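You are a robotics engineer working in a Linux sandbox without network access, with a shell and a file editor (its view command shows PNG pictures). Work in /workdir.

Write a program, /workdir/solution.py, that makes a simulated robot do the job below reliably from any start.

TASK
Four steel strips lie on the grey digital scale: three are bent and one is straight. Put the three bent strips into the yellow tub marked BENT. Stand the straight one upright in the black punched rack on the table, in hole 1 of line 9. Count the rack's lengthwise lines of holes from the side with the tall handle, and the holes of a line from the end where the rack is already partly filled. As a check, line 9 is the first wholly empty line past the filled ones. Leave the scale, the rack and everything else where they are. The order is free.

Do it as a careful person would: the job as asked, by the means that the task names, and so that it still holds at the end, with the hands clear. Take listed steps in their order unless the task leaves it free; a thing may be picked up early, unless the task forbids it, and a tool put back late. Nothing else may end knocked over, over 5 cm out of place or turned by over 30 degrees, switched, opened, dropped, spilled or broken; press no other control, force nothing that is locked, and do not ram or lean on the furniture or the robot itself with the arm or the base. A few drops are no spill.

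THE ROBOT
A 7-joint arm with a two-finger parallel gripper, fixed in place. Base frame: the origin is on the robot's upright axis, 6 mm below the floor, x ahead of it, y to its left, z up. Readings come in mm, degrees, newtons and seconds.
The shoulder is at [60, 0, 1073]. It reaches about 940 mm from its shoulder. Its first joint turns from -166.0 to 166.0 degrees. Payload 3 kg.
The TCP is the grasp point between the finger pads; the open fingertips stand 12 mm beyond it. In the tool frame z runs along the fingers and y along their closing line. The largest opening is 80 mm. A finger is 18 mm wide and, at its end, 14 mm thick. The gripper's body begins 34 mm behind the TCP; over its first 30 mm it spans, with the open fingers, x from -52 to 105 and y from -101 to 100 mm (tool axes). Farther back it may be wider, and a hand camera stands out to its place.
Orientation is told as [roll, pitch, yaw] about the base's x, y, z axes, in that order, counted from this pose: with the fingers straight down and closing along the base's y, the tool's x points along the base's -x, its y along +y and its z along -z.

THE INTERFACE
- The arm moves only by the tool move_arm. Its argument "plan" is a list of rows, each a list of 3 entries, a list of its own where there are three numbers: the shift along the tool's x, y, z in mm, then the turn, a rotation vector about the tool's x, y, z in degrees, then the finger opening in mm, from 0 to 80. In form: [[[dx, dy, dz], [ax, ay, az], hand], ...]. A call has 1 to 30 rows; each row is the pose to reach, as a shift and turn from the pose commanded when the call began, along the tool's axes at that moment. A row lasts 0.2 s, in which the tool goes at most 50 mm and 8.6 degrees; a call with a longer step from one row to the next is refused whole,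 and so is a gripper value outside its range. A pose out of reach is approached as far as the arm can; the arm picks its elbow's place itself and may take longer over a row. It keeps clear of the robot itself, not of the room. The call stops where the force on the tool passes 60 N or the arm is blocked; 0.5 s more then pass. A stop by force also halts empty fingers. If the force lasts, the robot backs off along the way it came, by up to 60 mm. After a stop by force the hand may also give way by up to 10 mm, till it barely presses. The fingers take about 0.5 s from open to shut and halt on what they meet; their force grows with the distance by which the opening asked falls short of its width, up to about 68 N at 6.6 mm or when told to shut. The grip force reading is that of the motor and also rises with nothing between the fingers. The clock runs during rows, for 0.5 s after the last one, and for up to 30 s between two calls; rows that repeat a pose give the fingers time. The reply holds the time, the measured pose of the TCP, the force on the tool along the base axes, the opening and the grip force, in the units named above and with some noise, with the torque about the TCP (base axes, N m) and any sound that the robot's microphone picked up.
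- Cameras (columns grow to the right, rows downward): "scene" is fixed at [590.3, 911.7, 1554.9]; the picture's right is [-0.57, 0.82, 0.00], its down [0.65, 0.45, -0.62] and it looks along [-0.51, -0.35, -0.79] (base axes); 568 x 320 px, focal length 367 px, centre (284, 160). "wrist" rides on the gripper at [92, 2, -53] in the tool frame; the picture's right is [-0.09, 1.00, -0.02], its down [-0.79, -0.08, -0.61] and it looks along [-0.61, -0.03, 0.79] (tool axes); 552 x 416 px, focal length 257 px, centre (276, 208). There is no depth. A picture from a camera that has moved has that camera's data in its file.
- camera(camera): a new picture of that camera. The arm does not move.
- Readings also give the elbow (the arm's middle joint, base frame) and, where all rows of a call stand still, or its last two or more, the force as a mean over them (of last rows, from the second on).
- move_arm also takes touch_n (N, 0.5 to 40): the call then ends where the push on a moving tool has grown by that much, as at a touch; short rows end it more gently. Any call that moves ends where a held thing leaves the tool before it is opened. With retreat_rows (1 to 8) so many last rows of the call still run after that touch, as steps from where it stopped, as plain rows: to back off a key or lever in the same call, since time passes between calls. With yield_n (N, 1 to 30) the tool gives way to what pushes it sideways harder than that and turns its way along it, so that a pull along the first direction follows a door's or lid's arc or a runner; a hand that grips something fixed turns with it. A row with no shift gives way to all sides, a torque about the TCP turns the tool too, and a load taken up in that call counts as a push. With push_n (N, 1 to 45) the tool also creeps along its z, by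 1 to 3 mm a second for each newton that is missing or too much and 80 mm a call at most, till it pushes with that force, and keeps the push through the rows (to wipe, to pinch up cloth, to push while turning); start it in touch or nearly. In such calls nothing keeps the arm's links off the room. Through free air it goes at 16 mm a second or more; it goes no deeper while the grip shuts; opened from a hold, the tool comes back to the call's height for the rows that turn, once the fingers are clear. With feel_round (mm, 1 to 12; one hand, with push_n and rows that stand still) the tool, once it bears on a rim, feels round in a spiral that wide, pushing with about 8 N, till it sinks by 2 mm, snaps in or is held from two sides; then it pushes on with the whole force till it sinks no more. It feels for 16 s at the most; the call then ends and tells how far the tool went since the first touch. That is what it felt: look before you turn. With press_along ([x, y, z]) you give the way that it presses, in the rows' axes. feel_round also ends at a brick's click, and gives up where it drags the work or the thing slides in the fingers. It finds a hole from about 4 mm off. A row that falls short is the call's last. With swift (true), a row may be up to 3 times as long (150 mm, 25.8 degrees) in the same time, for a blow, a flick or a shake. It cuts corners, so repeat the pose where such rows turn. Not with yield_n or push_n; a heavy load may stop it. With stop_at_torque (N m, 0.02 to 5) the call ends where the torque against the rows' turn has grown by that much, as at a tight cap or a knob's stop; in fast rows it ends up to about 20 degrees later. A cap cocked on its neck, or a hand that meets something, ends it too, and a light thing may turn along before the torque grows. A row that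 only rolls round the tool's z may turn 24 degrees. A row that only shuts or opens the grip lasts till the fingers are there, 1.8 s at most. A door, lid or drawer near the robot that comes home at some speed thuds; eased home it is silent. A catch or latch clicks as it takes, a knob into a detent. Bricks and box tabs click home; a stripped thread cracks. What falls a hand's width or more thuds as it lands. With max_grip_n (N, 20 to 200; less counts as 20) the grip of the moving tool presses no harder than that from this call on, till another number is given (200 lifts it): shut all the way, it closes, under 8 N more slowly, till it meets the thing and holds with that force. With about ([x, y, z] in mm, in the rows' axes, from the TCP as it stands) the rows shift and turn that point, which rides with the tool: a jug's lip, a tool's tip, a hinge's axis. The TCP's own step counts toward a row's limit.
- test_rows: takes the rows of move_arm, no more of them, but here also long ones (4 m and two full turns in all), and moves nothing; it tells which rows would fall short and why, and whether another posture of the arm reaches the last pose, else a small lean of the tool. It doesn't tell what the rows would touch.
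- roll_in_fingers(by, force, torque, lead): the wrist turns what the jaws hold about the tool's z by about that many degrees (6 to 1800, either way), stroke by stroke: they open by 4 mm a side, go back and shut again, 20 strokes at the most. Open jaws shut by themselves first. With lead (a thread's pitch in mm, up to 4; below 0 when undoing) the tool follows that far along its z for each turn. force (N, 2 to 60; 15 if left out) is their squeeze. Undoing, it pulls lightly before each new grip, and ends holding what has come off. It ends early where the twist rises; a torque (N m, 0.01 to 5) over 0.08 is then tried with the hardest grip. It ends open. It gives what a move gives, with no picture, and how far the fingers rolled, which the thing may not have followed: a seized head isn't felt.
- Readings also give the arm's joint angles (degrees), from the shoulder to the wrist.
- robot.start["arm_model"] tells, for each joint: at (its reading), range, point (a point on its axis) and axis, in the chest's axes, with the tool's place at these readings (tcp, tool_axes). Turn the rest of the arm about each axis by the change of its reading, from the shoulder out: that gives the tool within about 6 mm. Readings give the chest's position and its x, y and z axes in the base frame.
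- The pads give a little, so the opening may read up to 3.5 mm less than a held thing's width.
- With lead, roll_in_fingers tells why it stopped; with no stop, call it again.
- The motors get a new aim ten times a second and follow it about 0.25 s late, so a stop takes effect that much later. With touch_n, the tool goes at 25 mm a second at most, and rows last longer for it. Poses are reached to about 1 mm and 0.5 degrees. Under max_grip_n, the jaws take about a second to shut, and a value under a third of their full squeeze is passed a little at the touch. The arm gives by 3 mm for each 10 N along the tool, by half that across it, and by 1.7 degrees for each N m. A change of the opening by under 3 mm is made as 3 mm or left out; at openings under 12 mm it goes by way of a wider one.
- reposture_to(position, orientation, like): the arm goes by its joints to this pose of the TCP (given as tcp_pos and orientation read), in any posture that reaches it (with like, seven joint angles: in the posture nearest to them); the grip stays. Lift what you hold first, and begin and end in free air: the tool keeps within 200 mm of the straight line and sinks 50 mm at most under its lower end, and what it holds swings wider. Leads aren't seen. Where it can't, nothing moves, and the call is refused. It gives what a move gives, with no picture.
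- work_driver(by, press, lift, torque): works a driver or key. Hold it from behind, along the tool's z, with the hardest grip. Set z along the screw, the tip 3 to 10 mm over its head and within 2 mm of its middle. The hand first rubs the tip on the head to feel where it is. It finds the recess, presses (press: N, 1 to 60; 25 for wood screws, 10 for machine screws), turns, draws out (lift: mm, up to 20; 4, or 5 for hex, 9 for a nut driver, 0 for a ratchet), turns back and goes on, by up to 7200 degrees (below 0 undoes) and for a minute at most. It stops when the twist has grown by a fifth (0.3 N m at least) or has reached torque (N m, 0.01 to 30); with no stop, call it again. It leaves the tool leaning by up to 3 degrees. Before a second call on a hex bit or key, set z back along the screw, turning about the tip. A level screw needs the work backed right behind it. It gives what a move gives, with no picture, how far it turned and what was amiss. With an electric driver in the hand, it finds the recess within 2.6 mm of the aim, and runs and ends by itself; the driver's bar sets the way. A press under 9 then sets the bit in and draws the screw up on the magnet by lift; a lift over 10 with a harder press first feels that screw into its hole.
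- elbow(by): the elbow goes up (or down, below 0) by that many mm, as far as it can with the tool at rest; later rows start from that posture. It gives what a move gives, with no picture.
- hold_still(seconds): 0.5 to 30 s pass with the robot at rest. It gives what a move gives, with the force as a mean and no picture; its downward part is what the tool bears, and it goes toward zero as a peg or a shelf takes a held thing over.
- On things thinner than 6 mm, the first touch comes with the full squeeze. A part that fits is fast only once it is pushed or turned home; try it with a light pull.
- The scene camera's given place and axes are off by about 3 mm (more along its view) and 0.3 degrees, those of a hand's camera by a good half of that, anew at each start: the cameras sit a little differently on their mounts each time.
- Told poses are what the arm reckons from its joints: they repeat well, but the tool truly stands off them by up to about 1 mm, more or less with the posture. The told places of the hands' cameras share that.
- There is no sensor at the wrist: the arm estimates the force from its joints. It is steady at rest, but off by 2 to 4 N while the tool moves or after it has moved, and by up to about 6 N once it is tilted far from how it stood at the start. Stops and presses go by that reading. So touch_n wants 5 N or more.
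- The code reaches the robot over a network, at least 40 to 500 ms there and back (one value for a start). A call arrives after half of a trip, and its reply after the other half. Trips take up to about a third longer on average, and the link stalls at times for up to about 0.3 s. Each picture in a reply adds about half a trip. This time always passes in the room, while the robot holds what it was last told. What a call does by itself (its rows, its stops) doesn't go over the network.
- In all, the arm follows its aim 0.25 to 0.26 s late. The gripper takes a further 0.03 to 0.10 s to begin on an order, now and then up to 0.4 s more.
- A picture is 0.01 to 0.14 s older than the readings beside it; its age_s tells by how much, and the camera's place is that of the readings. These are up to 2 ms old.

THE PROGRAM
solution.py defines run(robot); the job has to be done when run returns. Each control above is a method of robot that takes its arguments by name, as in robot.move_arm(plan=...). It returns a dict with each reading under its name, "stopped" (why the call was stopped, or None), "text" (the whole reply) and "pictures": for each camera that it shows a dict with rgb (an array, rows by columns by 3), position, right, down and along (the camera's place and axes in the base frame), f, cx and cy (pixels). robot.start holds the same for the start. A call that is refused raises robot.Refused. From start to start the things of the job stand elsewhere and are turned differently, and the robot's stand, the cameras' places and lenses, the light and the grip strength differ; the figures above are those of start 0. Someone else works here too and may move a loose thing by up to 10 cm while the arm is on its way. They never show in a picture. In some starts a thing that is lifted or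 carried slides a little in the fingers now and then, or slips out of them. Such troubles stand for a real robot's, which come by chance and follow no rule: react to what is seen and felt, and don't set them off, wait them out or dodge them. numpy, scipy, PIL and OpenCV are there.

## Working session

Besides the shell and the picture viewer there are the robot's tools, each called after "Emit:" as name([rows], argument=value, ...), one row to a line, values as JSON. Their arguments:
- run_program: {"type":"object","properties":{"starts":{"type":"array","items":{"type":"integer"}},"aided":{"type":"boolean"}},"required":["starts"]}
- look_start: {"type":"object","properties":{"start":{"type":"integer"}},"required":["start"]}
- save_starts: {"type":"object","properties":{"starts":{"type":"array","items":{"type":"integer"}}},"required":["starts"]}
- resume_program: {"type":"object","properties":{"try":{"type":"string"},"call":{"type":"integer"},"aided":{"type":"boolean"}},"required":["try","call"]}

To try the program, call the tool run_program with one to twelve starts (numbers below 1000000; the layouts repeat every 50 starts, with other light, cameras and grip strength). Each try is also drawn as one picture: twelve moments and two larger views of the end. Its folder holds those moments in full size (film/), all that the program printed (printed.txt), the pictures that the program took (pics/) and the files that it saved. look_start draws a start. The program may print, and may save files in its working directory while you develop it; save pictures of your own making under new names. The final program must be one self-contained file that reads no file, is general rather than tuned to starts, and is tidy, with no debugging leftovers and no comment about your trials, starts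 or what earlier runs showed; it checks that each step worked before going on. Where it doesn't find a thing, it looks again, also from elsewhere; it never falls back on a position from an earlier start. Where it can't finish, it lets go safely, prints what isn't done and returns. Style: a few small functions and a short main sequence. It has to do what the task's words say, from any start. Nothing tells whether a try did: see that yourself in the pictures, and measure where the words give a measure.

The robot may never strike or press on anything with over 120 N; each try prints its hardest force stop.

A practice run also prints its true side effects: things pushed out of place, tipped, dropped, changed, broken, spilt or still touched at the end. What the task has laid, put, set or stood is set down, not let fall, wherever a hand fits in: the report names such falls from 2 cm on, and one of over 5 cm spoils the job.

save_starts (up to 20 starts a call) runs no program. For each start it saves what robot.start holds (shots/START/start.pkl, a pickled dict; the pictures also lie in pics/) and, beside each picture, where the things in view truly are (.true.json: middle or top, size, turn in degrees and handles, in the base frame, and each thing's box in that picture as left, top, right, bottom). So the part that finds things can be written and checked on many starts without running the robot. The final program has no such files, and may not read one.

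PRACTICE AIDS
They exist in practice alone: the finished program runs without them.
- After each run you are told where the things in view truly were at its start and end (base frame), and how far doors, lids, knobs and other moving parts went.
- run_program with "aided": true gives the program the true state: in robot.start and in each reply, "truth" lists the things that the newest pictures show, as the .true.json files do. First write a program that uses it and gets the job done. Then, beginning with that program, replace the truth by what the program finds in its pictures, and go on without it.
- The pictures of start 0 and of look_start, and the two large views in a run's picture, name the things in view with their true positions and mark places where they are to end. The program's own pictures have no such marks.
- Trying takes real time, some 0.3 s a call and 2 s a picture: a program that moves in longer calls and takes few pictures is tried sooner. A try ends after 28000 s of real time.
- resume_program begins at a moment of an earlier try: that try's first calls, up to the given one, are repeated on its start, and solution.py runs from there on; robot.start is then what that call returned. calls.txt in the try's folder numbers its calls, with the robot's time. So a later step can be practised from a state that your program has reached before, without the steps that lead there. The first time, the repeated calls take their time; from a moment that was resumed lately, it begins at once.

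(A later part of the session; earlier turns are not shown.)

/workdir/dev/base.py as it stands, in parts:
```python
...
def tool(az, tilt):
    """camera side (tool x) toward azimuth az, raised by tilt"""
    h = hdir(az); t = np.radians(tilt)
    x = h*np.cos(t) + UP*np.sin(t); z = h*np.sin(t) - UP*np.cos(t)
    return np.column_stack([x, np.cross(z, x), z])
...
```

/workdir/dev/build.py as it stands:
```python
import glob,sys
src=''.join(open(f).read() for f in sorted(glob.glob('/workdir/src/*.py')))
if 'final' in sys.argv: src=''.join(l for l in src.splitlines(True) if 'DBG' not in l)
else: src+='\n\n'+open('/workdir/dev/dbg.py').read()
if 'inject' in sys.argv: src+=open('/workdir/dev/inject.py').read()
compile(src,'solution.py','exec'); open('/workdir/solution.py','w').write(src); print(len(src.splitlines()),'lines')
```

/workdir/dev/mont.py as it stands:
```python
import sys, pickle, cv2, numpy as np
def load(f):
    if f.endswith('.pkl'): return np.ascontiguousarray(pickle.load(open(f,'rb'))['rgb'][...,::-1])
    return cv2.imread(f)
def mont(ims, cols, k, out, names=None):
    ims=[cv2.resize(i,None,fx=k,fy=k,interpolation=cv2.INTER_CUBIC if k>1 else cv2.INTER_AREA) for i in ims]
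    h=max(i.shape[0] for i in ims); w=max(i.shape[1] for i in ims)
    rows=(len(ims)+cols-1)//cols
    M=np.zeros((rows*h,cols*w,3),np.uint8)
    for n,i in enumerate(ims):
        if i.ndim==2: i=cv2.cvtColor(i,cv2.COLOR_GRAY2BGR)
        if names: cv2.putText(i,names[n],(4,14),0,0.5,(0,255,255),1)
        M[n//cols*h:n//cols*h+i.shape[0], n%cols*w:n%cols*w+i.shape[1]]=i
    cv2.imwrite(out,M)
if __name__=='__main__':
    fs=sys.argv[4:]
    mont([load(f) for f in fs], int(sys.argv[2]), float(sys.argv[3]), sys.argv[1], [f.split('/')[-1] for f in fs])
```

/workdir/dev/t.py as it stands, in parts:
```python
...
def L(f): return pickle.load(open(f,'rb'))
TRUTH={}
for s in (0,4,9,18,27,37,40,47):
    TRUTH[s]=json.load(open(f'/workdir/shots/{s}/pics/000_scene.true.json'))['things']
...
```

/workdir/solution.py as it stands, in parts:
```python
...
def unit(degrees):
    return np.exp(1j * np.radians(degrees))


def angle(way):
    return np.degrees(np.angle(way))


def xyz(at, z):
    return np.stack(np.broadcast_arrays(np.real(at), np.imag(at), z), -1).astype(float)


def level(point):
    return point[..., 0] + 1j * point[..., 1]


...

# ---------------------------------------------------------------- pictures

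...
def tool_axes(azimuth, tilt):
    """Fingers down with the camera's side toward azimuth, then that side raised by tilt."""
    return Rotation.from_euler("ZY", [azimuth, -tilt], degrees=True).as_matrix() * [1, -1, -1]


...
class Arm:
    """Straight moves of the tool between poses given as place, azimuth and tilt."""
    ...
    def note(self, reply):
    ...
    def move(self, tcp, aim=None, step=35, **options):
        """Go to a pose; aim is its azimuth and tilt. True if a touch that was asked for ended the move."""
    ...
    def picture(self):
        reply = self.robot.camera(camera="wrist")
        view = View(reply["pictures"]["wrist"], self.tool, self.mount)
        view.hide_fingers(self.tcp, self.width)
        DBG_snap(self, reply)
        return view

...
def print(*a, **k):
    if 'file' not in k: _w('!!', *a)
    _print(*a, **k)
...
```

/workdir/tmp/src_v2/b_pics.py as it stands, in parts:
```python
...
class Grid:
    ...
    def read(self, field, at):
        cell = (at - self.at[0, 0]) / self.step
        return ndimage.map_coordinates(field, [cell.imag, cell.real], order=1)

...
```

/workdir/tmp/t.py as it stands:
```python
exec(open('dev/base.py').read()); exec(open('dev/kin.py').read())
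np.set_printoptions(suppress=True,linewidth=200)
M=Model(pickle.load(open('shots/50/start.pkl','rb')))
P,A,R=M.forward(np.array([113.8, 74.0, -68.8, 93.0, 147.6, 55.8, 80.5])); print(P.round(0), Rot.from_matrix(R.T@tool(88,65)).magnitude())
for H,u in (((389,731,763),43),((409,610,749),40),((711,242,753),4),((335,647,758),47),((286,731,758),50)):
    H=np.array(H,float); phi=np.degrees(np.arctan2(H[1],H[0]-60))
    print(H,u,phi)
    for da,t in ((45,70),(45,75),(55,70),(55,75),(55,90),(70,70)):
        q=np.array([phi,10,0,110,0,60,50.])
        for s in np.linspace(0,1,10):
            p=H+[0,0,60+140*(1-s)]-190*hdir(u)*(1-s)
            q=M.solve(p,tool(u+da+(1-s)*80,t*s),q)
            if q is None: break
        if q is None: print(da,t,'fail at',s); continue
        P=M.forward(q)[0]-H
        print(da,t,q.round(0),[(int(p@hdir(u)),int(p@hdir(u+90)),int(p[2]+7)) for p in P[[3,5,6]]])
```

View /workdir/runs/018_start7/film.png

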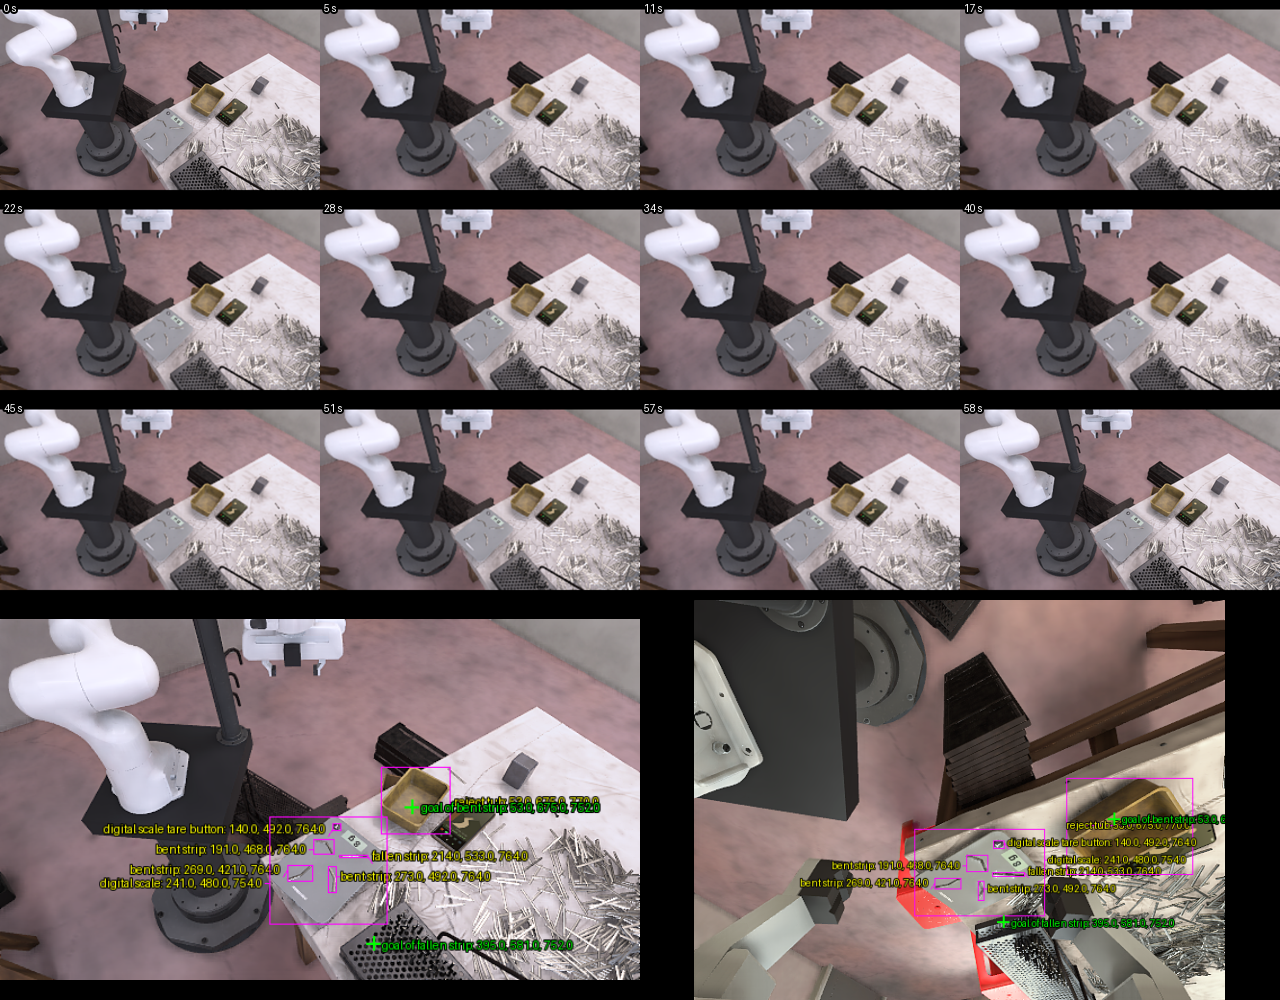

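```bash
cd /workdir && sed -i 's/for s in (0,4,9,18,27,37,40,47):/for s in [int(d) for d in __import__("os").listdir("\/workdir\/shots") if int(d)<50]:/' dev/t.py && python3 - <<'E'
import pickle,glob,numpy as np
for k in (1,2,5,7):
    s=pickle.load(open(f'/workdir/shots/{k}/start.pkl','rb')); print(k,s['tcp_pos'],s['joint angles'],s['elbow'])
E
python3 dev/build.py && cat >> solution.py <<'E'

def run(robot):
    arm = Arm(robot); goal = np.array([240.6, 477.4, 1032.2]); R = tool_axes(219.9, 16)
    def say(n, r): print(n, r.get('tcp_pos'), r.get('orientation'), r.get('joint angles'), r.get('elbow'), r.get('clock'), r['stopped']); arm.note(r)
    def test():
        print(robot.test_rows(plan=[[((goal - arm.tcp) @ arm.tool).tolist(), Rotation.from_matrix(arm.tool.T @ R).as_rotvec(degrees=True).tolist(), 80.]])['text'][:500])
    test()
    ori = Rotation.from_matrix(R * [-1, 1, -1]).as_euler('xyz', degrees=True).tolist()
    try: say('reposture', robot.reposture_to(position=goal.tolist(), orientation=ori, like=[69, 10, 0, 110, 0, 75, 29]))
    except robot.Refused as e: print('refused', e)
    try: say('back', robot.reposture_to(position=list(robot.start['tcp_pos']), orientation=list(robot.start['orientation']), like=list(robot.start['joint angles'])))
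    except robot.Refused as e: print('refused', e)
    try: say('elbow', robot.elbow(by=200)); test()
    except robot.Refused as e: print('refused', e)
    raise RuntimeError('end of experiment')
E
```

```text
1 [412.9, 362.1, 1031.6] [45.6, -4.5, 0.1, 130.0, 0.2, 54.6, 45.6] [99.9, 40.9, 1395.0]
2 [-203.9, 519.0, 1021.1] [127.8, 8.8, -11.3, 115.1, 2.0, 56.2, 115.6] [-5.9, 110.7, 1372.9]
5 [206.0, 313.7, 1054.5] [59.0, -35.8, 5.8, 155.0, 3.6, 60.8, 62.0] [-8.0, -97.0, 1377.0]
7 [-123.9, 361.8, 1039.4] [52.3, -45.0, 58.9, 144.4, 40.5, 68.8, 84.6] [-114.1, -110.1, 1326.0]
1130 lines
```

Emit:
run_program(starts=[7], aided=true)

```text
start 7: the program crashed; ended at 2 s after 5 calls; force stops 0; side effects: none; picture: runs/020_start7/film.png
truly, at the start (base frame, mm): fallen strip middle [214.0, 533.0, 764.0], turned -82.0 degrees; next free hole in row nine top [395.0, 581.0, 752.0], turned 41.0 degrees; bent strip middle [269.0, 421.0, 764.0], turned 129.0 degrees; reject tub middle [53.0, 675.0, 770.0], turned 147.0 degrees; bent strip middle [191.0, 468.0, 764.0], turned -124.0 degrees; bent strip middle [273.0, 492.0, 764.0], turned -166.0 degrees; digital scale tare button middle [140.0, 492.0, 764.0], slid to -0.0 (shut 0.0, open 2.0)
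truly, at the end (base frame, mm): fallen strip middle [214.0, 533.0, 764.0], turned -82.0 degrees; next free hole in row nine top [395.0, 581.0, 752.0], turned 41.0 degrees; bent strip middle [269.0, 421.0, 764.0], turned 129.0 degrees; reject tub middle [53.0, 675.0, 770.0], turned 147.0 degrees; bent strip middle [191.0, 468.0, 764.0], turned -124.0 degrees; bent strip middle [273.0, 492.0, 764.0], turned -166.0 degrees; digital scale tare button middle [140.0, 492.0, 764.0], slid to -0.0 (shut 0.0, open 2.0)
truly, parts that move: digital scale tare button slides from 0 (shut) to 2 (open) mm: -0 at the start, -0 to -0 on the way, -0 at the end
would fall short: row 1 (row 1: the arm would meet the robot's body; short by 323.0 mm and 36.0 degrees; another posture of the arm reaches the last pose)
refused it found no way there; nothing moved
back [-123.8, 361.8, 1039.4] [0.0, 0.0, 0.0] [52.3, -45.0, 58.9, 144.4, 40.5, 68.8, 84.6] [-114.1, -110.0, 1327.0] 0.9 None
elbow [-123.8, 361.8, 1039.4] [0.0, 0.0, 0.0] [52.3, -45.0, 58.9, 144.4, 40.5, 68.8, 84.6] [-113.7, -109.9, 1326.0] 1.7 None
would fall short: row 1 (row 1: the arm would meet the robot's body; short by 323.0 mm and 36.0 degrees; another posture of the arm reaches the last pose)
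Traceback (most recent call last):
  File "solution.py", line 1145, in run
    raise RuntimeError('end of experiment')
RuntimeError: end of experiment
```

```bash
cd /workdir && python3 dev/build.py && cat >> solution.py <<'E'

def run(robot):
    arm = Arm(robot); goal = np.array([240.6, 477.4, 1032.2]); R = tool_axes(219.9, 16)
    def say(n, r): print(n, r.get('tcp_pos'), r.get('joint angles'), r.get('elbow'), r.get('clock'), r['stopped']); arm.note(r)
    def row(p, R): return [((p - arm.tcp) @ arm.tool).tolist(), Rotation.from_matrix(arm.tool.T @ R).as_rotvec(degrees=True).tolist(), 80.]
    sh = level(arm.shoulder); way = unit(angle(level(arm.tcp) - sh))
    for r, turn, up in product((480, 560), (0, -15), (0, 120)):
        via = xyz(sh + r * way * unit(turn), arm.tcp[2] + up); t = robot.test_rows(plan=[row(via, arm.tool), row(goal, R)]); print(r, turn, up, t['text'][:130])
    print({k: v for k, v in t.items() if k != 'pictures'})
    ori = Rotation.from_matrix(R * [-1, 1, -1]).as_euler('xyz', degrees=True).tolist()
    q = robot.start['joint angles']
    for n, k in (('here', dict(position=arm.tcp.tolist(), orientation=[0, 0, 0], like=[angle(way), -20, 0, 144, 0, 58, angle(way)])), ('any', dict(position=goal.tolist(), orientation=ori))):
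        try: say(n, robot.reposture_to(**k)); say('back', robot.reposture_to(position=list(robot.start['tcp_pos']), orientation=[0, 0, 0], like=list(q)))
        except robot.Refused as e: print(n, 'refused', e)
    for p, aim in ((xyz(sh + 480 * way, arm.tcp[2]), None), (xyz(sh + 560 * way, arm.tcp[2]), None), (goal, (219.9, 16))):
        try: arm.move(p, aim)
        except Trouble as e: print(e)
        say('move', robot.hold_still(seconds=0.5))
    try: say('reposture', robot.reposture_to(position=goal.tolist(), orientation=ori, like=[69, 10, 0, 110, 0, 75, 29]))
    except robot.Refused as e: print('refused', e)
    raise RuntimeError('end of experiment')
E
```

```text
1130 lines
```

Emit:
run_program(starts=[7], aided=true)

```text
start 7: the program crashed; ended at 14 s after 22 calls; force stops 0; side effects: none; picture: runs/021_start7/film.png
truly, at the start (base frame, mm): fallen strip middle [214.0, 533.0, 764.0], turned -82.0 degrees; next free hole in row nine top [395.0, 581.0, 752.0], turned 41.0 degrees; bent strip middle [269.0, 421.0, 764.0], turned 129.0 degrees; reject tub middle [53.0, 675.0, 770.0], turned 147.0 degrees; bent strip middle [191.0, 468.0, 764.0], turned -124.0 degrees; bent strip middle [273.0, 492.0, 764.0], turned -166.0 degrees; digital scale tare button middle [140.0, 492.0, 764.0], slid to -0.0 (shut 0.0, open 2.0)
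truly, at the end (base frame, mm): fallen strip middle [214.0, 533.0, 764.0], turned -82.0 degrees; next free hole in row nine top [395.0, 581.0, 752.0], turned 41.0 degrees; bent strip middle [269.0, 421.0, 764.0], turned 129.0 degrees; reject tub middle [53.0, 675.0, 770.0], turned 147.0 degrees; bent strip middle [191.0, 468.0, 764.0], turned -124.0 degrees; bent strip middle [273.0, 492.0, 764.0], turned -166.0 degrees; digital scale tare button middle [140.0, 492.0, 764.0], slid to -0.0 (shut 0.0, open 2.0); digital scale middle [241.0, 480.0, 754.0], turned -129.0 degrees; steel strip middle [295.0, 607.0, 759.0], turned 156.0 degrees; steel strip middle [281.0, 615.0, 746.0], turned -175.0 degrees; steel strip middle [298.0, 586.0, 750.0], turned 163.0 degrees; steel strip middle [284.0, 619.0, 748.0], turned 172.0 degrees; steel strip middle [-61.0, 797.0, 746.0], turned 39.0 degrees; mobile phone middle [96.0, 794.0, 750.0], turned 48.0 degrees; steel strip middle [306.0, 601.0, 757.0], turned -177.0 degrees; steel strip middle [289.0, 630.0, 752.0], turned 171.0 degrees
truly, parts that move: digital scale tare button slides from 0 (shut) to 2 (open) mm: -0 at the start, -0 to -0 on the way, -0 at the end
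ar
560 -15 0 would fall short: row 1, 2 (row 1: the arm would meet the robot's body; short by 11.0 mm and 0.0 degrees; another posture of the a
560 -15 120 would fall short: row 1, 2 (row 1: the arm would meet the robot's body; short by 30.0 mm and 0.0 degrees; another posture of the a
{'stopped': None, 'text': "would fall short: row 1, 2 (row 1: the arm would meet the robot's body; short by 30.0 mm and 0.0 degrees; another posture of the arm reaches the last pose)", 'would fall short': "row 1, 2 (row 1: the arm would meet the robot's body; short by 30.0 mm and 0.0 degrees; another posture of the arm reaches the last pose)", 'truth': [{'name': 'fallen strip', 'centre': [214.0, 533.0, 764.0], 'size': [64.0, 5.0, 2.0], 'yaw': -82.0, 'tilt': 0, 'foot_top_z': [763.0, 765.0]}, {'name': 'next free hole in row nine', 'top': [395.0, 581.0, 752.0], 'size': [8.0, 8.0], 'yaw': 41.0}, {'name': 'bent strip', 'centre': [269.0, 421.0, 764.0], 'size': [61.0, 12.0, 2.0], 'yaw': 129.0, 'tilt': 0, 'foot_top_z': [763.0, 765.0]}, {'name': 'reject tub', 'centre': [53.0, 675.0, 770.0], 'size': [150.0, 105.0, 50.0], 'yaw': 147.0, 'tilt': 0, 'foot_top_z': [745.0, 795.0]}, {'name': 'bent strip', 'centre': [191.0, 468.0, 764.0], 'size': [58.0, 18.0, 2.0], 'yaw': -124.0, 'tilt': 0, 'foot_top_z': [763.0, 765.0]}, {'name': 'bent strip', 'centre': [273.0, 492.0, 764.0], 'size': [61.0, 14.0, 2.0], 'yaw': -166.0, 'tilt': 0, 'foot_top_z': [763.0, 765.0]}, {'name': 'digital scale tare button', 'centre': [140.0, 492.0, 764.0], 'handles': [[140.0, 492.0, 765.0]], 'moves': 'slides', 'axis': [0.0, 0.0, -1.0], 'now': -0.0, 'shut_open': [0.0, 2.0]}]}
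here refused it found no way there; nothing moved
any refused it found no way there; nothing moved
move [-157.4, 427.3, 1039.0] [27.6, -58.8, 73.7, 129.6, 56.1, 81.6, 75.9] [-206.1, -49.9, 1256.1] 3.6 None
move [-193.7, 499.5, 1039.8] [13.0, -58.3, 82.8, 113.9, 58.2, 83.4, 78.9] [-215.1, 20.0, 1248.0] 6.0 None
the arm falls short of a pose
move [-1.5, 489.5, 1036.2] [-7.4, -83.9, 69.0, 123.7, 76.1, 109.9, 28.8] [-238.0, 116.7, 1136.0] 13.6 None
refused it found no way there; nothing moved
Traceback (most recent call last):
  File "solution.py", line 1151, in run
    raise RuntimeError('end of experiment')
RuntimeError: end of experiment
```

```bash
cd /workdir && cat runs/021_start7/printed.txt | head -8 | cut -c1-140; cat dev/kin.py; python3 - <<'E'
exec(open('/workdir/dev/t.py').read())
s=L('/workdir/shots/7/start.pkl'); p=s['pictures']['scene']
def ray(u,v,z):
    u,v=u*568/640,v*320/360; d=np.array(p['along'])+(u-p['cx'])/p['f']*np.array(p['right'])+(v-p['cy'])/p['f']*np.array(p['down']); return (p['position']+d*(z-p['position'][2])/d[2]).round()
print(p['position'],[ray(*q,740) for q in((232,120),(250,118),(85,197),(222,182),(165,160))])
E
python3 - <<'E'
import cv2,glob,numpy as np
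fs=sorted(glob.glob('/workdir/runs/021_start7/film/*')); print(len(fs),fs[-1])
im=cv2.imread('/workdir/runs/021_start7/film.png'); cv2.imwrite('/workdir/tmp/a.png',im[610:990,:640])
E
```

```text
480 0 0 would fall short: row 2 (row 2: the arm would meet the robot's body; short by 334.0 mm and 35.0 degrees; another posture of the ar
480 0 120 would fall short: row 2 (row 2: the arm would meet the robot's body; short by 371.0 mm and 37.0 degrees; another posture of the ar
480 -15 0 would fall short: row 1, 2 (row 1: the arm would meet the robot's body; short by 56.0 mm and 0.0 degrees; another posture of the a
480 -15 120 would fall short: row 1, 2 (row 1: the arm would meet the robot's body; short by 88.0 mm and 0.0 degrees; another posture of the
560 0 0 would fall short: row 2 (row 2: the arm would meet the robot's body; short by 248.0 mm and 25.0 degrees; another posture of the ar
560 0 120 would fall short: row 2 (row 2: the arm would meet the robot's body; short by 304.0 mm and 29.0 degrees; another posture of the ar
560 -15 0 would fall short: row 1, 2 (row 1: the arm would meet the robot's body; short by 11.0 mm and 0.0 degrees; another posture of the a
560 -15 120 would fall short: row 1, 2 (row 1: the arm would meet the robot's body; short by 30.0 mm and 0.0 degrees; another posture of the
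class Model:
    """The arm's kinematics, in the base frame."""
    def __init__(self, start):
        m = start["arm_model"]
        origin, axes = np.array(start["chest position"]), np.array(start["chest axes"]).T
        self.at = np.array(m["at"])
        self.low, self.high = np.array(m["range"]).T
        self.points = origin + np.array(m["point"] + [m["tcp"]]) @ axes.T
        self.axes = np.array(m["axis"]) @ axes.T
        self.axes /= np.linalg.norm(self.axes, axis=1, keepdims=True)
        self.tool = axes @ np.array(m["tool_axes"]).T
    def forward(self, q):
        turns = Rot.from_rotvec(self.axes * np.radians(q - self.at)[:, None]).as_matrix()
        R, points, axes = np.eye(3), [self.points[0]], []
        for k in range(7):
            axes.append(R @ self.axes[k])
            R = R @ turns[k]
            points.append(points[-1] + R @ (self.points[k + 1] - self.points[k]))
        return np.array(points), np.array(axes), R @ self.tool
    def solve(self, p, R, q):
        """Joint angles near q for a pose, with the elbow held high; None if out of reach."""
        q = np.array(q, float)
        for k in range(60):
            points, axes, now = self.forward(q)
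            miss = np.r_[(p - points[7]) / 300, Rot.from_matrix(R @ now.T).as_rotvec()]
            J = np.vstack([np.cross(axes, points[7] - points[:7]).T / 300, axes.T])
            inverse = J.T @ np.linalg.inv(J @ J.T + 1e-3 * np.eye(6))
            wish = np.clip(q, self.low + 20, self.high - 20) - q
            wish[2] -= 0.3 * q[2]
            null = np.linalg.svd(J)[2][6]
            step = np.degrees(inverse @ miss) + (k < 45) * null * (null @ wish)
            q = np.clip(q + step / max(1, np.abs(step).max() / 15), self.low + 3, self.high - 3)
            if np.abs(step).max() < 0.1:
                break
        return q if np.linalg.norm(miss) < 0.01 else None
[ 649.1  499.2 1534.4] [array([-156.,  174.,  740.]), array([-169.,  224.,  740.]), array([ 143., -125.,  740.]), array([ 67., 199., 740.]), array([  9.,  32., 740.])]
12 /workdir/runs/021_start7/film/11_14s.png
```

View /workdir/tmp/a.png

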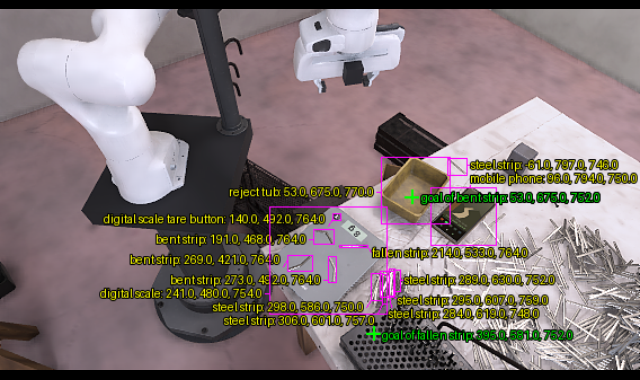

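```bash
cd /workdir && python3 dev/build.py && cat >> solution.py <<'E'

def run(robot):
    import re
    arm = Arm(robot); goal = np.array([240.6, 477.4, 1032.2]); R = tool_axes(219.9, 16)
    def say(n, r): print(n, r.get('tcp_pos'), r.get('joint angles'), r.get('elbow'), r.get('clock'), r['stopped']); arm.note(r)
    def row(p, R): return [((p - arm.tcp) @ arm.tool).tolist(), Rotation.from_matrix(arm.tool.T @ R).as_rotvec(degrees=True).tolist(), 80.]
    sh = level(arm.shoulder); way = unit(angle(level(arm.tcp) - sh)); way2 = unit(angle(level(goal) - sh)); good = []
    for r in (330, 406, 500, 600, 700, 770):
        out = []
        for up in (0, 100, 200, 300, 400):
            vias = [xyz(sh + r * w, arm.tcp[2] + up) for w in (way, unit(angle(way + way2)), way2)]
            t = robot.test_rows(plan=[row(v, arm.tool) for v in vias] + [row(goal, R)]); s = t.get('would fall short', '')
            ok = not re.search(r'row \d', s); out.append('OK' if ok else s.split('(')[0][4:].replace(', ', '') + ('b' if 'body' in s else 'r'))
            if ok: good.append(vias); last = {k: v for k, v in t.items() if k not in ('truth', 'pictures')}
        print(r, out)
    if good:
        print(last)
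        for p, aim in [(v, None) for v in good[0]] + [(goal, (219.9, 16))]:
            try: arm.move(p, aim)
            except Trouble as e: print(e)
            say('move', robot.hold_still(seconds=0.5))
        arm.move(np.array([330, 400, 1150.]), (330, 0)); arm.move(np.array([330, 400, 1150.]), (380, -40)); arm.picture()
    raise RuntimeError('end of experiment')
E
```

```text
1130 lines
```

Emit:
run_program(starts=[7], aided=true)

```text
start 7: the program crashed; ended at 2 s after 30 calls; force stops 0; side effects: none; picture: runs/022_start7/film.png
truly, at the start (base frame, mm): fallen strip middle [214.0, 533.0, 764.0], turned -82.0 degrees; next free hole in row nine top [395.0, 581.0, 752.0], turned 41.0 degrees; bent strip middle [269.0, 421.0, 764.0], turned 129.0 degrees; reject tub middle [53.0, 675.0, 770.0], turned 147.0 degrees; bent strip middle [191.0, 468.0, 764.0], turned -124.0 degrees; bent strip middle [273.0, 492.0, 764.0], turned -166.0 degrees; digital scale tare button middle [140.0, 492.0, 764.0], slid to -0.0 (shut 0.0, open 2.0)
truly, at the end (base frame, mm): fallen strip middle [214.0, 533.0, 764.0], turned -82.0 degrees; next free hole in row nine top [395.0, 581.0, 752.0], turned 41.0 degrees; bent strip middle [269.0, 421.0, 764.0], turned 129.0 degrees; reject tub middle [53.0, 675.0, 770.0], turned 147.0 degrees; bent strip middle [191.0, 468.0, 764.0], turned -124.0 degrees; bent strip middle [273.0, 492.0, 764.0], turned -166.0 degrees; digital scale tare button middle [140.0, 492.0, 764.0], slid to -0.0 (shut 0.0, open 2.0)
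truly, parts that move: digital scale tare button slides from 0 (shut) to 2 (open) mm: -0 at the start, -0 to -0 on the way, -0 at the end
330 ['1234 b', '1234 b', '1234 b', '1234 b', '1234 b']
406 ['234 b', '234 b', '1234 b', '1234 b', '1234 b']
500 ['234 b', '234 b', '234 b', '1234 b', '1234 b']
600 ['234 b', '234 b', '1234 b', '1234 b', '1234 b']
700 ['1234 b', '1234 b', '1234 b', '1234 b', '1234 b']
770 ['1234 b', '1234 b', '1234 b', '1234 b', '1234 b']
Traceback (most recent call last):
  File "solution.py", line 1153, in run
    raise RuntimeError('end of experiment')
RuntimeError: end of experiment
```

```bash
cd /workdir && ls && wc -l src/* && cat src/a_head.py src/f_arm.py src/g_bench.py
```

```text
__pycache__
dev
pics
runs
shots
solution.py
src
start0
tmp
   99 src/a_head.py
   81 src/b_pics.py
   60 src/c_find.py
  107 src/d_rack.py
  107 src/e_strips.py
  135 src/f_arm.py
  184 src/g_bench.py
   54 src/h_plan.py
  280 src/i_job.py
 1107 total
"""Sort the steel strips on the scale: the bent ones into the tub, the straight one into the rack.

Lengths are in mm and angles in degrees. Places and directions in the level plane are complex
numbers x + iy of the base frame, so that a product with a unit number is a turn.
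"""
from collections import Counter, namedtuple
from itertools import cycle, product

import cv2
import numpy as np
from scipy import ndimage, optimize
from scipy.spatial.transform import Rotation

TABLE_HEIGHT = 750                      # of an ordinary table; only aims the first looks
SCALE_SIZE, SCALE_HEIGHT = 168 + 218j, 18
DISPLAY_AT, DISPLAY_SIZE, BUTTON_AT = 86j, 60 + 24j, -54.5 + 86j
NAME_AT, NAME_SIZE = -90j, 46 + 14j
TUB_SIZE, TUB_BASE, TUB_HEIGHT, TUB_FLOOR = 155 + 110j, 136 + 92j, 50, 4
RACK_HEIGHT, HOLE_DEPTH, HOLE_RADIUS = 50, 43, 3.9
RACK_PARTS = ((282 + 12j, 606 + 162j, 0), (150 + 42j, 310 + 66j, 22), (283 + 90j, 440 + 12j, 200))
HOLE_PITCH, LINE_PITCH, LINES, GOAL_LINE = 12.8, 9.7, 15, 9
LEG = 32                                # a strip is two legs, in line or at an angle
FINGERTIP, FINGER_HALF, FINGER_THICK = 12, 9, 14
EASY_STRETCH, MOST_STRETCH = 690, 705   # of the arm, from the shoulder to the wrist
END_TILT, UPRIGHT = -20, 70             # of the hand as it takes the straight strip, and as it stands it
OVERHANG, END_SINK = 20, 5              # of that strip over the scale's edge, and of the fingertips under it
FREE_LENGTH = 56                        # from the middle of that grip to the strip's tip
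BENT_STRIPS = 3
CLEAR, FAINT = 0.33, 0.25               # scores from which on a strip is plainly one, and may be one
FEELS = ((-1, 0), (-3.5, 0), (1.5, 0), (-6, 0), (-1, 1.8), (-1, -1.8),      # leans, and shifts aside,
         (-9, 0), (4, 0), (-4, 1.8), (-4, -1.8), (-12, 0), (7, 0))          # to feel for the hole with
STRIP_SHOWS = 1.5                       # height of a lying strip's outline over what it lies on

Thing = namedtuple("Thing", "at way z")             # middle, direction of its x, height of its top
Rack = namedtuple("Rack", "at along across z")      # goal hole, steps to next hole and line before, top
Strip = namedtuple("Strip", "at legs z score")      # knee, directions of the legs, what it lies on
Grasp = namedtuple("Grasp", "at azimuth tilt opening")      # at: under the fingertips' lowest edge


class Trouble(Exception):
    """A step didn't work."""


# ---------------------------------------------------------------- plane geometry

def unit(degrees):
    return np.exp(1j * np.radians(degrees))


def angle(way):
    return np.degrees(np.angle(way))


def xyz(at, z):
    return np.stack(np.broadcast_arrays(np.real(at), np.imag(at), z), -1).astype(float)


def level(point):
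    return point[..., 0] + 1j * point[..., 1]


def outline(size, radius, step):
    """Points round a rounded rectangle about the origin, and the edges there (see edges)."""
    corners = [complex(sx * (size.real / 2 - radius), sy * (size.imag / 2 - radius))
               for sx, sy in ((1, 1), (-1, 1), (-1, -1), (1, -1))]
    path = np.concatenate([c + radius * unit(90 * k + np.linspace(0, 90, 10))
                           for k, c in enumerate(corners)] + [[corners[0] + radius]])
    length = np.r_[0, np.cumsum(abs(np.diff(path)))]
    points = np.interp(np.linspace(0, length[-1], round(length[-1] / step), endpoint=False), length, path)
    return points, -unit(2 * angle(np.roll(points, -1) - np.roll(points, 1)))


def outside(at, thing, size):
    """How far places lie outside a thing's rectangle; below 0 inside it."""
    local = (at - thing.at) / thing.way
    return np.maximum(abs(local.real) - size.real / 2, abs(local.imag) - size.imag / 2)


def distance(places, others):
    """From each place to the nearest of the others."""
    return abs(np.asarray(places)[..., None] - others).min(-1, initial=np.inf)


def spine(strip):
    return np.concatenate([strip.at + leg * np.linspace(0, LEG, 17) for leg in strip.legs])


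def is_bent(strip):
    return abs(angle(-strip.legs[0] / strip.legs[1])) > 12


def climb(score, steps):
    """The change of a few numbers, of about these steps, at which score is highest."""
    simplex = np.vstack([np.zeros(len(steps)), np.diag(steps)])
    best = optimize.minimize(lambda x: -score(x), simplex[0], method="Nelder-Mead",
                             options=dict(initial_simplex=simplex, xatol=0.03, fatol=1e-3))
    return best.x, -best.fun


# ---------------------------------------------------------------- the arm

def tool_axes(azimuth, tilt):
    """Fingers down with the camera's side toward azimuth, then that side raised by tilt."""
    return Rotation.from_euler("ZY", [azimuth, -tilt], degrees=True).as_matrix() * [1, -1, -1]


def nearest_turn(degrees, to):
    return to + (degrees - to + 180) % 360 - 180


class Arm:
    """Straight moves of the tool between poses given as place, azimuth and tilt."""

    def __init__(self, robot):
        start = robot.start
        self.robot, self.mount, self.opening, self.holding = robot, np.zeros(6), 80, False
        self.shoulder = np.add(start["chest position"], start["arm_model"]["point"][1])
        self.azimuth = start["joint angles"][0] + 180 - start["joint angles"][6]
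        self.note(start)
        self.aim = self.azimuth, self.tilt
        self.load, self.load_tilt = np.zeros(3), 0      # the held strip's middle, and the tilt that levels it

    def note(self, reply):
        self.tcp, self.width = np.array(reply["tcp_pos"], float), reply["gripper_width"]
        self.force = np.linalg.norm(reply["wrist_force"])
        self.tool = Rotation.from_euler("xyz", reply["orientation"], degrees=True).as_matrix() * [-1, 1, -1]
        self.azimuth = nearest_turn(angle(level(self.tool[:, 1])) + 90, self.azimuth)
        self.tilt = angle(complex(-self.tool[2, 2], self.tool[2, 0]))
        if self.holding and self.width < 0.6:
            self.holding = False
            raise Trouble("the strip slipped out of the fingers")
        return reply

    def easy_azimuth(self, at, tilt=0):
        """The azimuth that leaves the wrist in the middle of its range over this place."""
        return angle(at - level(self.shoulder)) + 225 - 3.7 * max(tilt - 20, 0)

    def twist(self, at, azimuth):
        return abs(nearest_turn(azimuth - self.easy_azimuth(at), 0))

    def stretch(self, tcp, azimuth=0, tilt=0):
        """From the shoulder to the wrist, which is 207 mm behind the TCP and 88 mm off the tool's axis."""
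        x, y, z = (tcp - self.shoulder) @ tool_axes(azimuth, tilt)
        return np.hypot(np.hypot(x, y) - 88, z - 207)

    def reaches(self, tcp, azimuth, tilt):
        return self.stretch(tcp, azimuth, tilt) < EASY_STRETCH and self.twist(level(tcp), azimuth) < 128

    def run_rows(self, poses, **options):
        plan = [[((pose[:3] - self.tcp) @ self.tool).tolist(),
                 Rotation.from_matrix(self.tool.T @ tool_axes(*pose[3:])).as_rotvec(degrees=True).tolist(),
                 float(self.opening)] for pose in poses]
        reply = self.robot.move_arm(plan=plan + plan[-1:], **options)
        DBG_move(self, poses, options, reply)
        return self.note(reply)["stopped"]

    def move(self, tcp, aim=None, step=35, **options):
        """Go to a pose; aim is its azimuth and tilt. True if a touch that was asked for ended the move."""
        azimuth, tilt = self.aim = aim or self.aim
        goal = np.r_[tcp, nearest_turn(azimuth, self.easy_azimuth(level(tcp), tilt)), tilt]
        for _ in range(6):
            way = goal - np.r_[self.tcp, self.azimuth, self.tilt]
            count = int(max(np.linalg.norm(way[:3]) / step, np.linalg.norm(way[3:]) / 7.5)) + 1
            stopped = self.run_rows((goal - np.outer(np.arange(count)[::-1] / count, way))[:22], **options)
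            if stopped and "touch_n" in options:
                return True
            if not stopped and np.linalg.norm(goal - np.r_[self.tcp, self.azimuth, self.tilt]) < 3:
                return False
            if stopped or self.force > 15:
                raise Trouble(f"a move ended early ({stopped or 'the hand presses on something'})")
        raise Trouble("the arm falls short of a pose")

    def carry(self, at, z, aim):
        """Bring the middle of the held strip over a place, with the TCP at height z."""
        self.move(xyz(at - level(tool_axes(*aim) @ self.load), z), aim, step=25)

    def settle(self, tcp, aim=None):
        """Move, and make up for what the arm stops short or beyond."""
        for _ in range(3):
            self.move(tcp, aim, step=15)
            if abs(level(self.tcp - tcp)) < 0.6:
                break

    def lower(self, tcp, step=1.5):
        """Go down to a pose or till a touch. The felt force is noisy, so a touch has to come twice."""
        for _ in range(5):
            before = self.tcp[2]
            if not self.move(tcp, step=step, touch_n=5) or before - self.tcp[2] < 1:
                return
            step = 1.5

    def rise(self, z):
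        if z > self.tcp[2] + 3:
            self.move(xyz(level(self.tcp), z), (self.azimuth, self.tilt), step=20)

    def grip(self, opening):
        self.opening, self.holding = opening, False
        self.note(self.robot.move_arm(plan=[[[0, 0, 0], [0, 0, 0], float(opening)]] * 3))
        DBG('grip', opening, self.width, *self.tcp)

    def take(self, middle, level_tilt):
        """Shut the fingers on the strip that has its middle here."""
        self.grip(0)
        if self.width < 0.6:
            raise Trouble("the fingers shut on nothing")
        self.holding, self.load, self.load_tilt = True, (middle - self.tcp) @ self.tool, level_tilt

    def picture(self):
        reply = self.robot.camera(camera="wrist")
        view = View(reply["pictures"]["wrist"], self.tool, self.mount)
        view.hide_fingers(self.tcp, self.width)
        DBG_snap(self, reply)
        return view

    def station(self, at, z, azimuth, span):
        """A pose in which the camera sees a place from that side and that far, as steeply as can be."""
        start = self.robot.start
        camera, axes = start["pictures"]["wrist"], np.transpose(start["arm_model"]["tool_axes"])
        sight = np.subtract(camera["along"], 0.15 * np.array(camera["down"]))
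        target = (camera["position"] + span * sight - start["tcp_pos"]) @ axes
        easy = self.easy_azimuth(at)
        azimuth = np.clip(nearest_turn(azimuth, easy), easy - 118, easy + 118)
        for short, tilt in product(range(0, 500, 20), range(16, -17, -4)):
            tcp = xyz(at - short * unit(angle(at)), z) - tool_axes(azimuth, tilt) @ target
            if self.reaches(tcp, azimuth, tilt) and tcp[2] > z + 70:
                return tcp, (azimuth, tilt)
        raise Trouble("a place to look at is out of reach")

    def look(self, station):
        self.opening = 0 if self.holding else 80
        self.move(*station)
        return self.picture()


# ---------------------------------------------------------------- what stands where

class Bench:
    """The places of the scale, the tub and the rack, kept up to date by looking."""

    def __init__(self, arm):
        self.arm, self.scale, self.tub, self.rack = arm, None, None, None
        self.sightings = []             # of the rack's holes, since it last moved
        self.untouched = []             # stations, with their views before any strip was taken
        self.strips = []                # as last seen on the scale, but for the one taken
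        self.grasps = []                # where grasps have been tried so far
        self.side_shifts = cycle((0, 8, 16, 0, 24, 40))     # so that a new look comes from elsewhere
        self.in_tub, self.in_rack = 0, False

    @property
    def table(self):
        return self.scale.z - SCALE_HEIGHT

    @property
    def near_edge(self):
        """From the scale's middle to that of its long edge on the robot's side."""
        return min(self.scale.way * SCALE_SIZE.real * np.array([-0.5, 0.5]), key=lambda to: abs(self.scale.at + to))

    def solids(self):
        """What stands on the table, as boxes: the scale, its button, the tub, the parts of the rack."""
        scale, rack = self.scale, self.rack
        along, across = unit(angle(rack.along)), unit(angle(rack.across))
        button = Thing(scale.at + scale.way * BUTTON_AT, scale.way, scale.z + 5)
        return [(scale, SCALE_SIZE), (button, 18 + 18j), (self.tub, TUB_SIZE)] + [
            (Thing(rack.at + along * at.real + across * at.imag, along, rack.z + top), size)
            for at, size, top in RACK_PARTS]

    def look(self, at, z, side, span):
        station = self.arm.station(at, z, self.arm.easy_azimuth(at) + side, span)
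        view = self.arm.look(station)
        if not self.grasps:
            self.untouched.append((station, view))
        return view

    def look_round_scale(self, first, z, span):
        """Views of the table all round the scale, beginning on one of its sides."""
        for turn, side in ((0, -75), (0, 10), (40, -45), (-40, -45), (90, -45), (-90, -45), (180, -45)):
            at = self.scale.at + self.scale.way * first * unit(turn)
            yield self.look(at, z, side, span), at

    def locate_scale(self):
        """Look where the scene picture shows the scale, then along the whole front of the table."""
        scene = View(self.arm.robot.start["pictures"]["scene"])
        along = scene.picture["along"]
        middle = level(scene.eye + along * (TABLE_HEIGHT - scene.eye[2]) / along[2])
        z = self.scale.z if self.scale else TABLE_HEIGHT + SCALE_HEIGHT
        rough = self.scale or find_scale(scene, middle, z, 500)
        for at in ([rough.at] if rough else []) + list(600 * unit(angle(middle) + np.array([0, -25, 25, -50, 50]))):
            scale = find_scale(self.look(at, z, -75, 340), at, z, 340)
            if scale:
                self.scale = scale._replace(z=z) if self.rack else scale
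                DBG('scale at', scale.at.real, scale.at.imag, angle(scale.way), scale.z)
                return
        raise Trouble("the scale isn't found")

    def sight_tub(self, view, near):
        tub = find_tub(view, near, self.table, 260)
        if tub:
            reversed_ends = self.tub and (tub.way / self.tub.way).real < 0
            self.tub = tub._replace(way=-tub.way) if reversed_ends else tub
            DBG('tub at', tub.at.real, tub.at.imag, angle(tub.way), tub.z)
        return tub

    def locate_tub(self):
        if not any(self.sight_tub(view, at) for view, at in self.look_round_scale(160j, self.table, 330)):
            raise Trouble("the tub isn't found")

    def tub_stayed(self):
        """Check from above the tub that it is where it was; if it isn't, find it again."""
        before = self.tub
        if not self.sight_tub(self.arm.picture(), before.at):
            self.arm.rise(before.z + 60)
            self.locate_tub()
        return abs(self.tub.at - before.at) < 8 and abs((self.tub.way / before.way).imag) < 0.15

    def sight_rack(self, view, near, z):
        found = find_rack(view, near, z, 200)
        if found:
            rack, sighting = found
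            moved = self.rack is None or abs(rack.at - self.rack.at) > 8
            self.sightings = [sighting] if moved else self.sightings + [sighting]
            self.rack, self.arm.mount[:] = adjust(rack, self.sightings)
            DBG('rack at', self.rack.at.real, self.rack.at.imag, angle(self.rack.along), self.rack.z)
        return found

    def locate_rack(self):
        """Find the rack, and from its holes, seen from several sides, how the hand camera really sits."""
        z = self.table + RACK_HEIGHT
        if not any(self.sight_rack(view, at, z) for view, at in self.look_round_scale(175 - 20j, z, 240)):
            raise Trouble("the rack isn't found")
        for side in (-115, -35, 45, 5, -75):
            at = hole_places(self.rack, -2j)
            self.sight_rack(self.look(at, self.rack.z, side, 175), at, self.rack.z)
            if len(self.sightings) >= 4:
                return
        raise Trouble("the views of the rack don't agree")

    def survey(self):
        """Locate whatever isn't known yet, or no longer."""
        if not self.scale:
            self.locate_scale()
        if len(self.sightings) < 4:
            self.locate_rack()
            self.scale = self.scale._replace(z=self.rack.z - RACK_HEIGHT + SCALE_HEIGHT)
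        if not self.tub:
            self.locate_tub()

    def touched_scale(self, z):
        """Take the scale's height from a touch; a small error in it is the hand camera's."""
        off = z - self.scale.z
        if abs(off) < 5:
            self.scale, self.rack = self.scale._replace(z=z), self.rack._replace(z=self.rack.z + off)
            self.arm.mount[2] -= off

    def locate_strips(self):
        sides = np.array([-120, -75, -30]) + next(self.side_shifts)
        views = [self.look(self.scale.at, self.scale.z, side, 235) for side in sides]
        scale = find_scale(views[-1], self.scale.at, self.scale.z, 260)
        if not scale or abs(scale.at - self.scale.at) > 12:
            before = self.scale
            self.locate_scale()
            if abs(self.scale.at - before.at) > 12:
                raise Trouble("the scale has been moved")
        self.scale = (scale or self.scale)._replace(z=self.scale.z)
        grid = Grid(self.scale.at, self.scale.z + STRIP_SHOWS, 165, 1)
        on_scale = outside(grid.at, self.scale, SCALE_SIZE) < -2
        self.strips = find_strips(grid, strip_fields(grid, views, self.scale), on_scale)
        return self.strips

    def tub_holds(self, strip):
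        return outside(strip.at, self.tub, TUB_SIZE) < -10

    def strip_points(self):
        return np.ravel([spine(strip) for strip in self.strips if strip.score > FAINT])

    def look_again(self, at, z):
        """New views from the three earlier stations that are best for a place, and their earlier views."""
        def remoteness(pair):
            return np.linalg.norm(pair[1].eye - xyz(at, z + 100)) - 500 * pair[1].shows(ring).mean()

        ring = xyz(at + 60 * unit(np.arange(0, 360, 30)), z)
        stations, earlier = zip(*sorted(self.untouched, key=remoteness)[:3])
        return [self.arm.look(station) for station in stations], earlier

    def strays(self, toward):
        """Strips that have come to lie off the scale, on the way toward a place."""
        near = self.scale.at + 0.65 * (toward - self.scale.at)
        views, earlier = self.look_again(near, self.table)
        scale, _, tub, rack = (outside(Grid(near, 0, 180, 1).at, *solid) for solid in self.solids()[:4])
        strips = []
        for z, allowed in ((self.table, (scale > 0) & (tub > -8) & (rack > 0)), (self.rack.z, rack < 0),
                           (self.table + TUB_FLOOR, tub < -12), (self.table + 10, abs(scale - 15) < 15)):
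            grid = Grid(near, z + STRIP_SHOWS, 180, 1)
            strips += find_strips(grid, strip_fields(grid, views, self.scale, earlier), allowed)
        return strips

    def standing_strip(self):
        """The foot of a strip that has come to stand on its end between scale and rack, or None."""
        for near in (hole_places(self.rack, -4 + 0j), self.scale.at):
            views, earlier = self.look_again(near, self.scale.z)
            for z in (self.table, self.scale.z, self.rack.z):
                grid, marks = newly_standing(views, earlier, near, 110, z + np.arange(8, 2 * LEG, 6))
                scale, _, _, rack = (outside(grid.at, *solid) < 0 for solid in self.solids()[:4])
                marks *= np.select([scale, rack], [self.scale.z, self.rack.z], self.table) == z
                DBG('standing', z, marks.max())
                if marks.max() > 0.72:
                    return xyz(grid.at[marks > marks.max() - 0.03].mean(), z)
        return None

    def new_in_goal_hole(self):
        """Whether something new stands over the goal hole, rather than over one next to it."""
        rack = self.rack
        grid, marks = newly_standing(*self.look_again(rack.at, rack.z), rack.at, 50, rack.z + np.array([9, 15, 21]))
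        goal, *others = (marks[abs(grid.at - hole) < 2.5].max()
                         for hole in hole_places(rack, np.array([0, 1, 0.5 + 1j, 0.5 - 1j])))
        DBG('hole change', goal, *others)
        return goal > max(0.12, *others)
```

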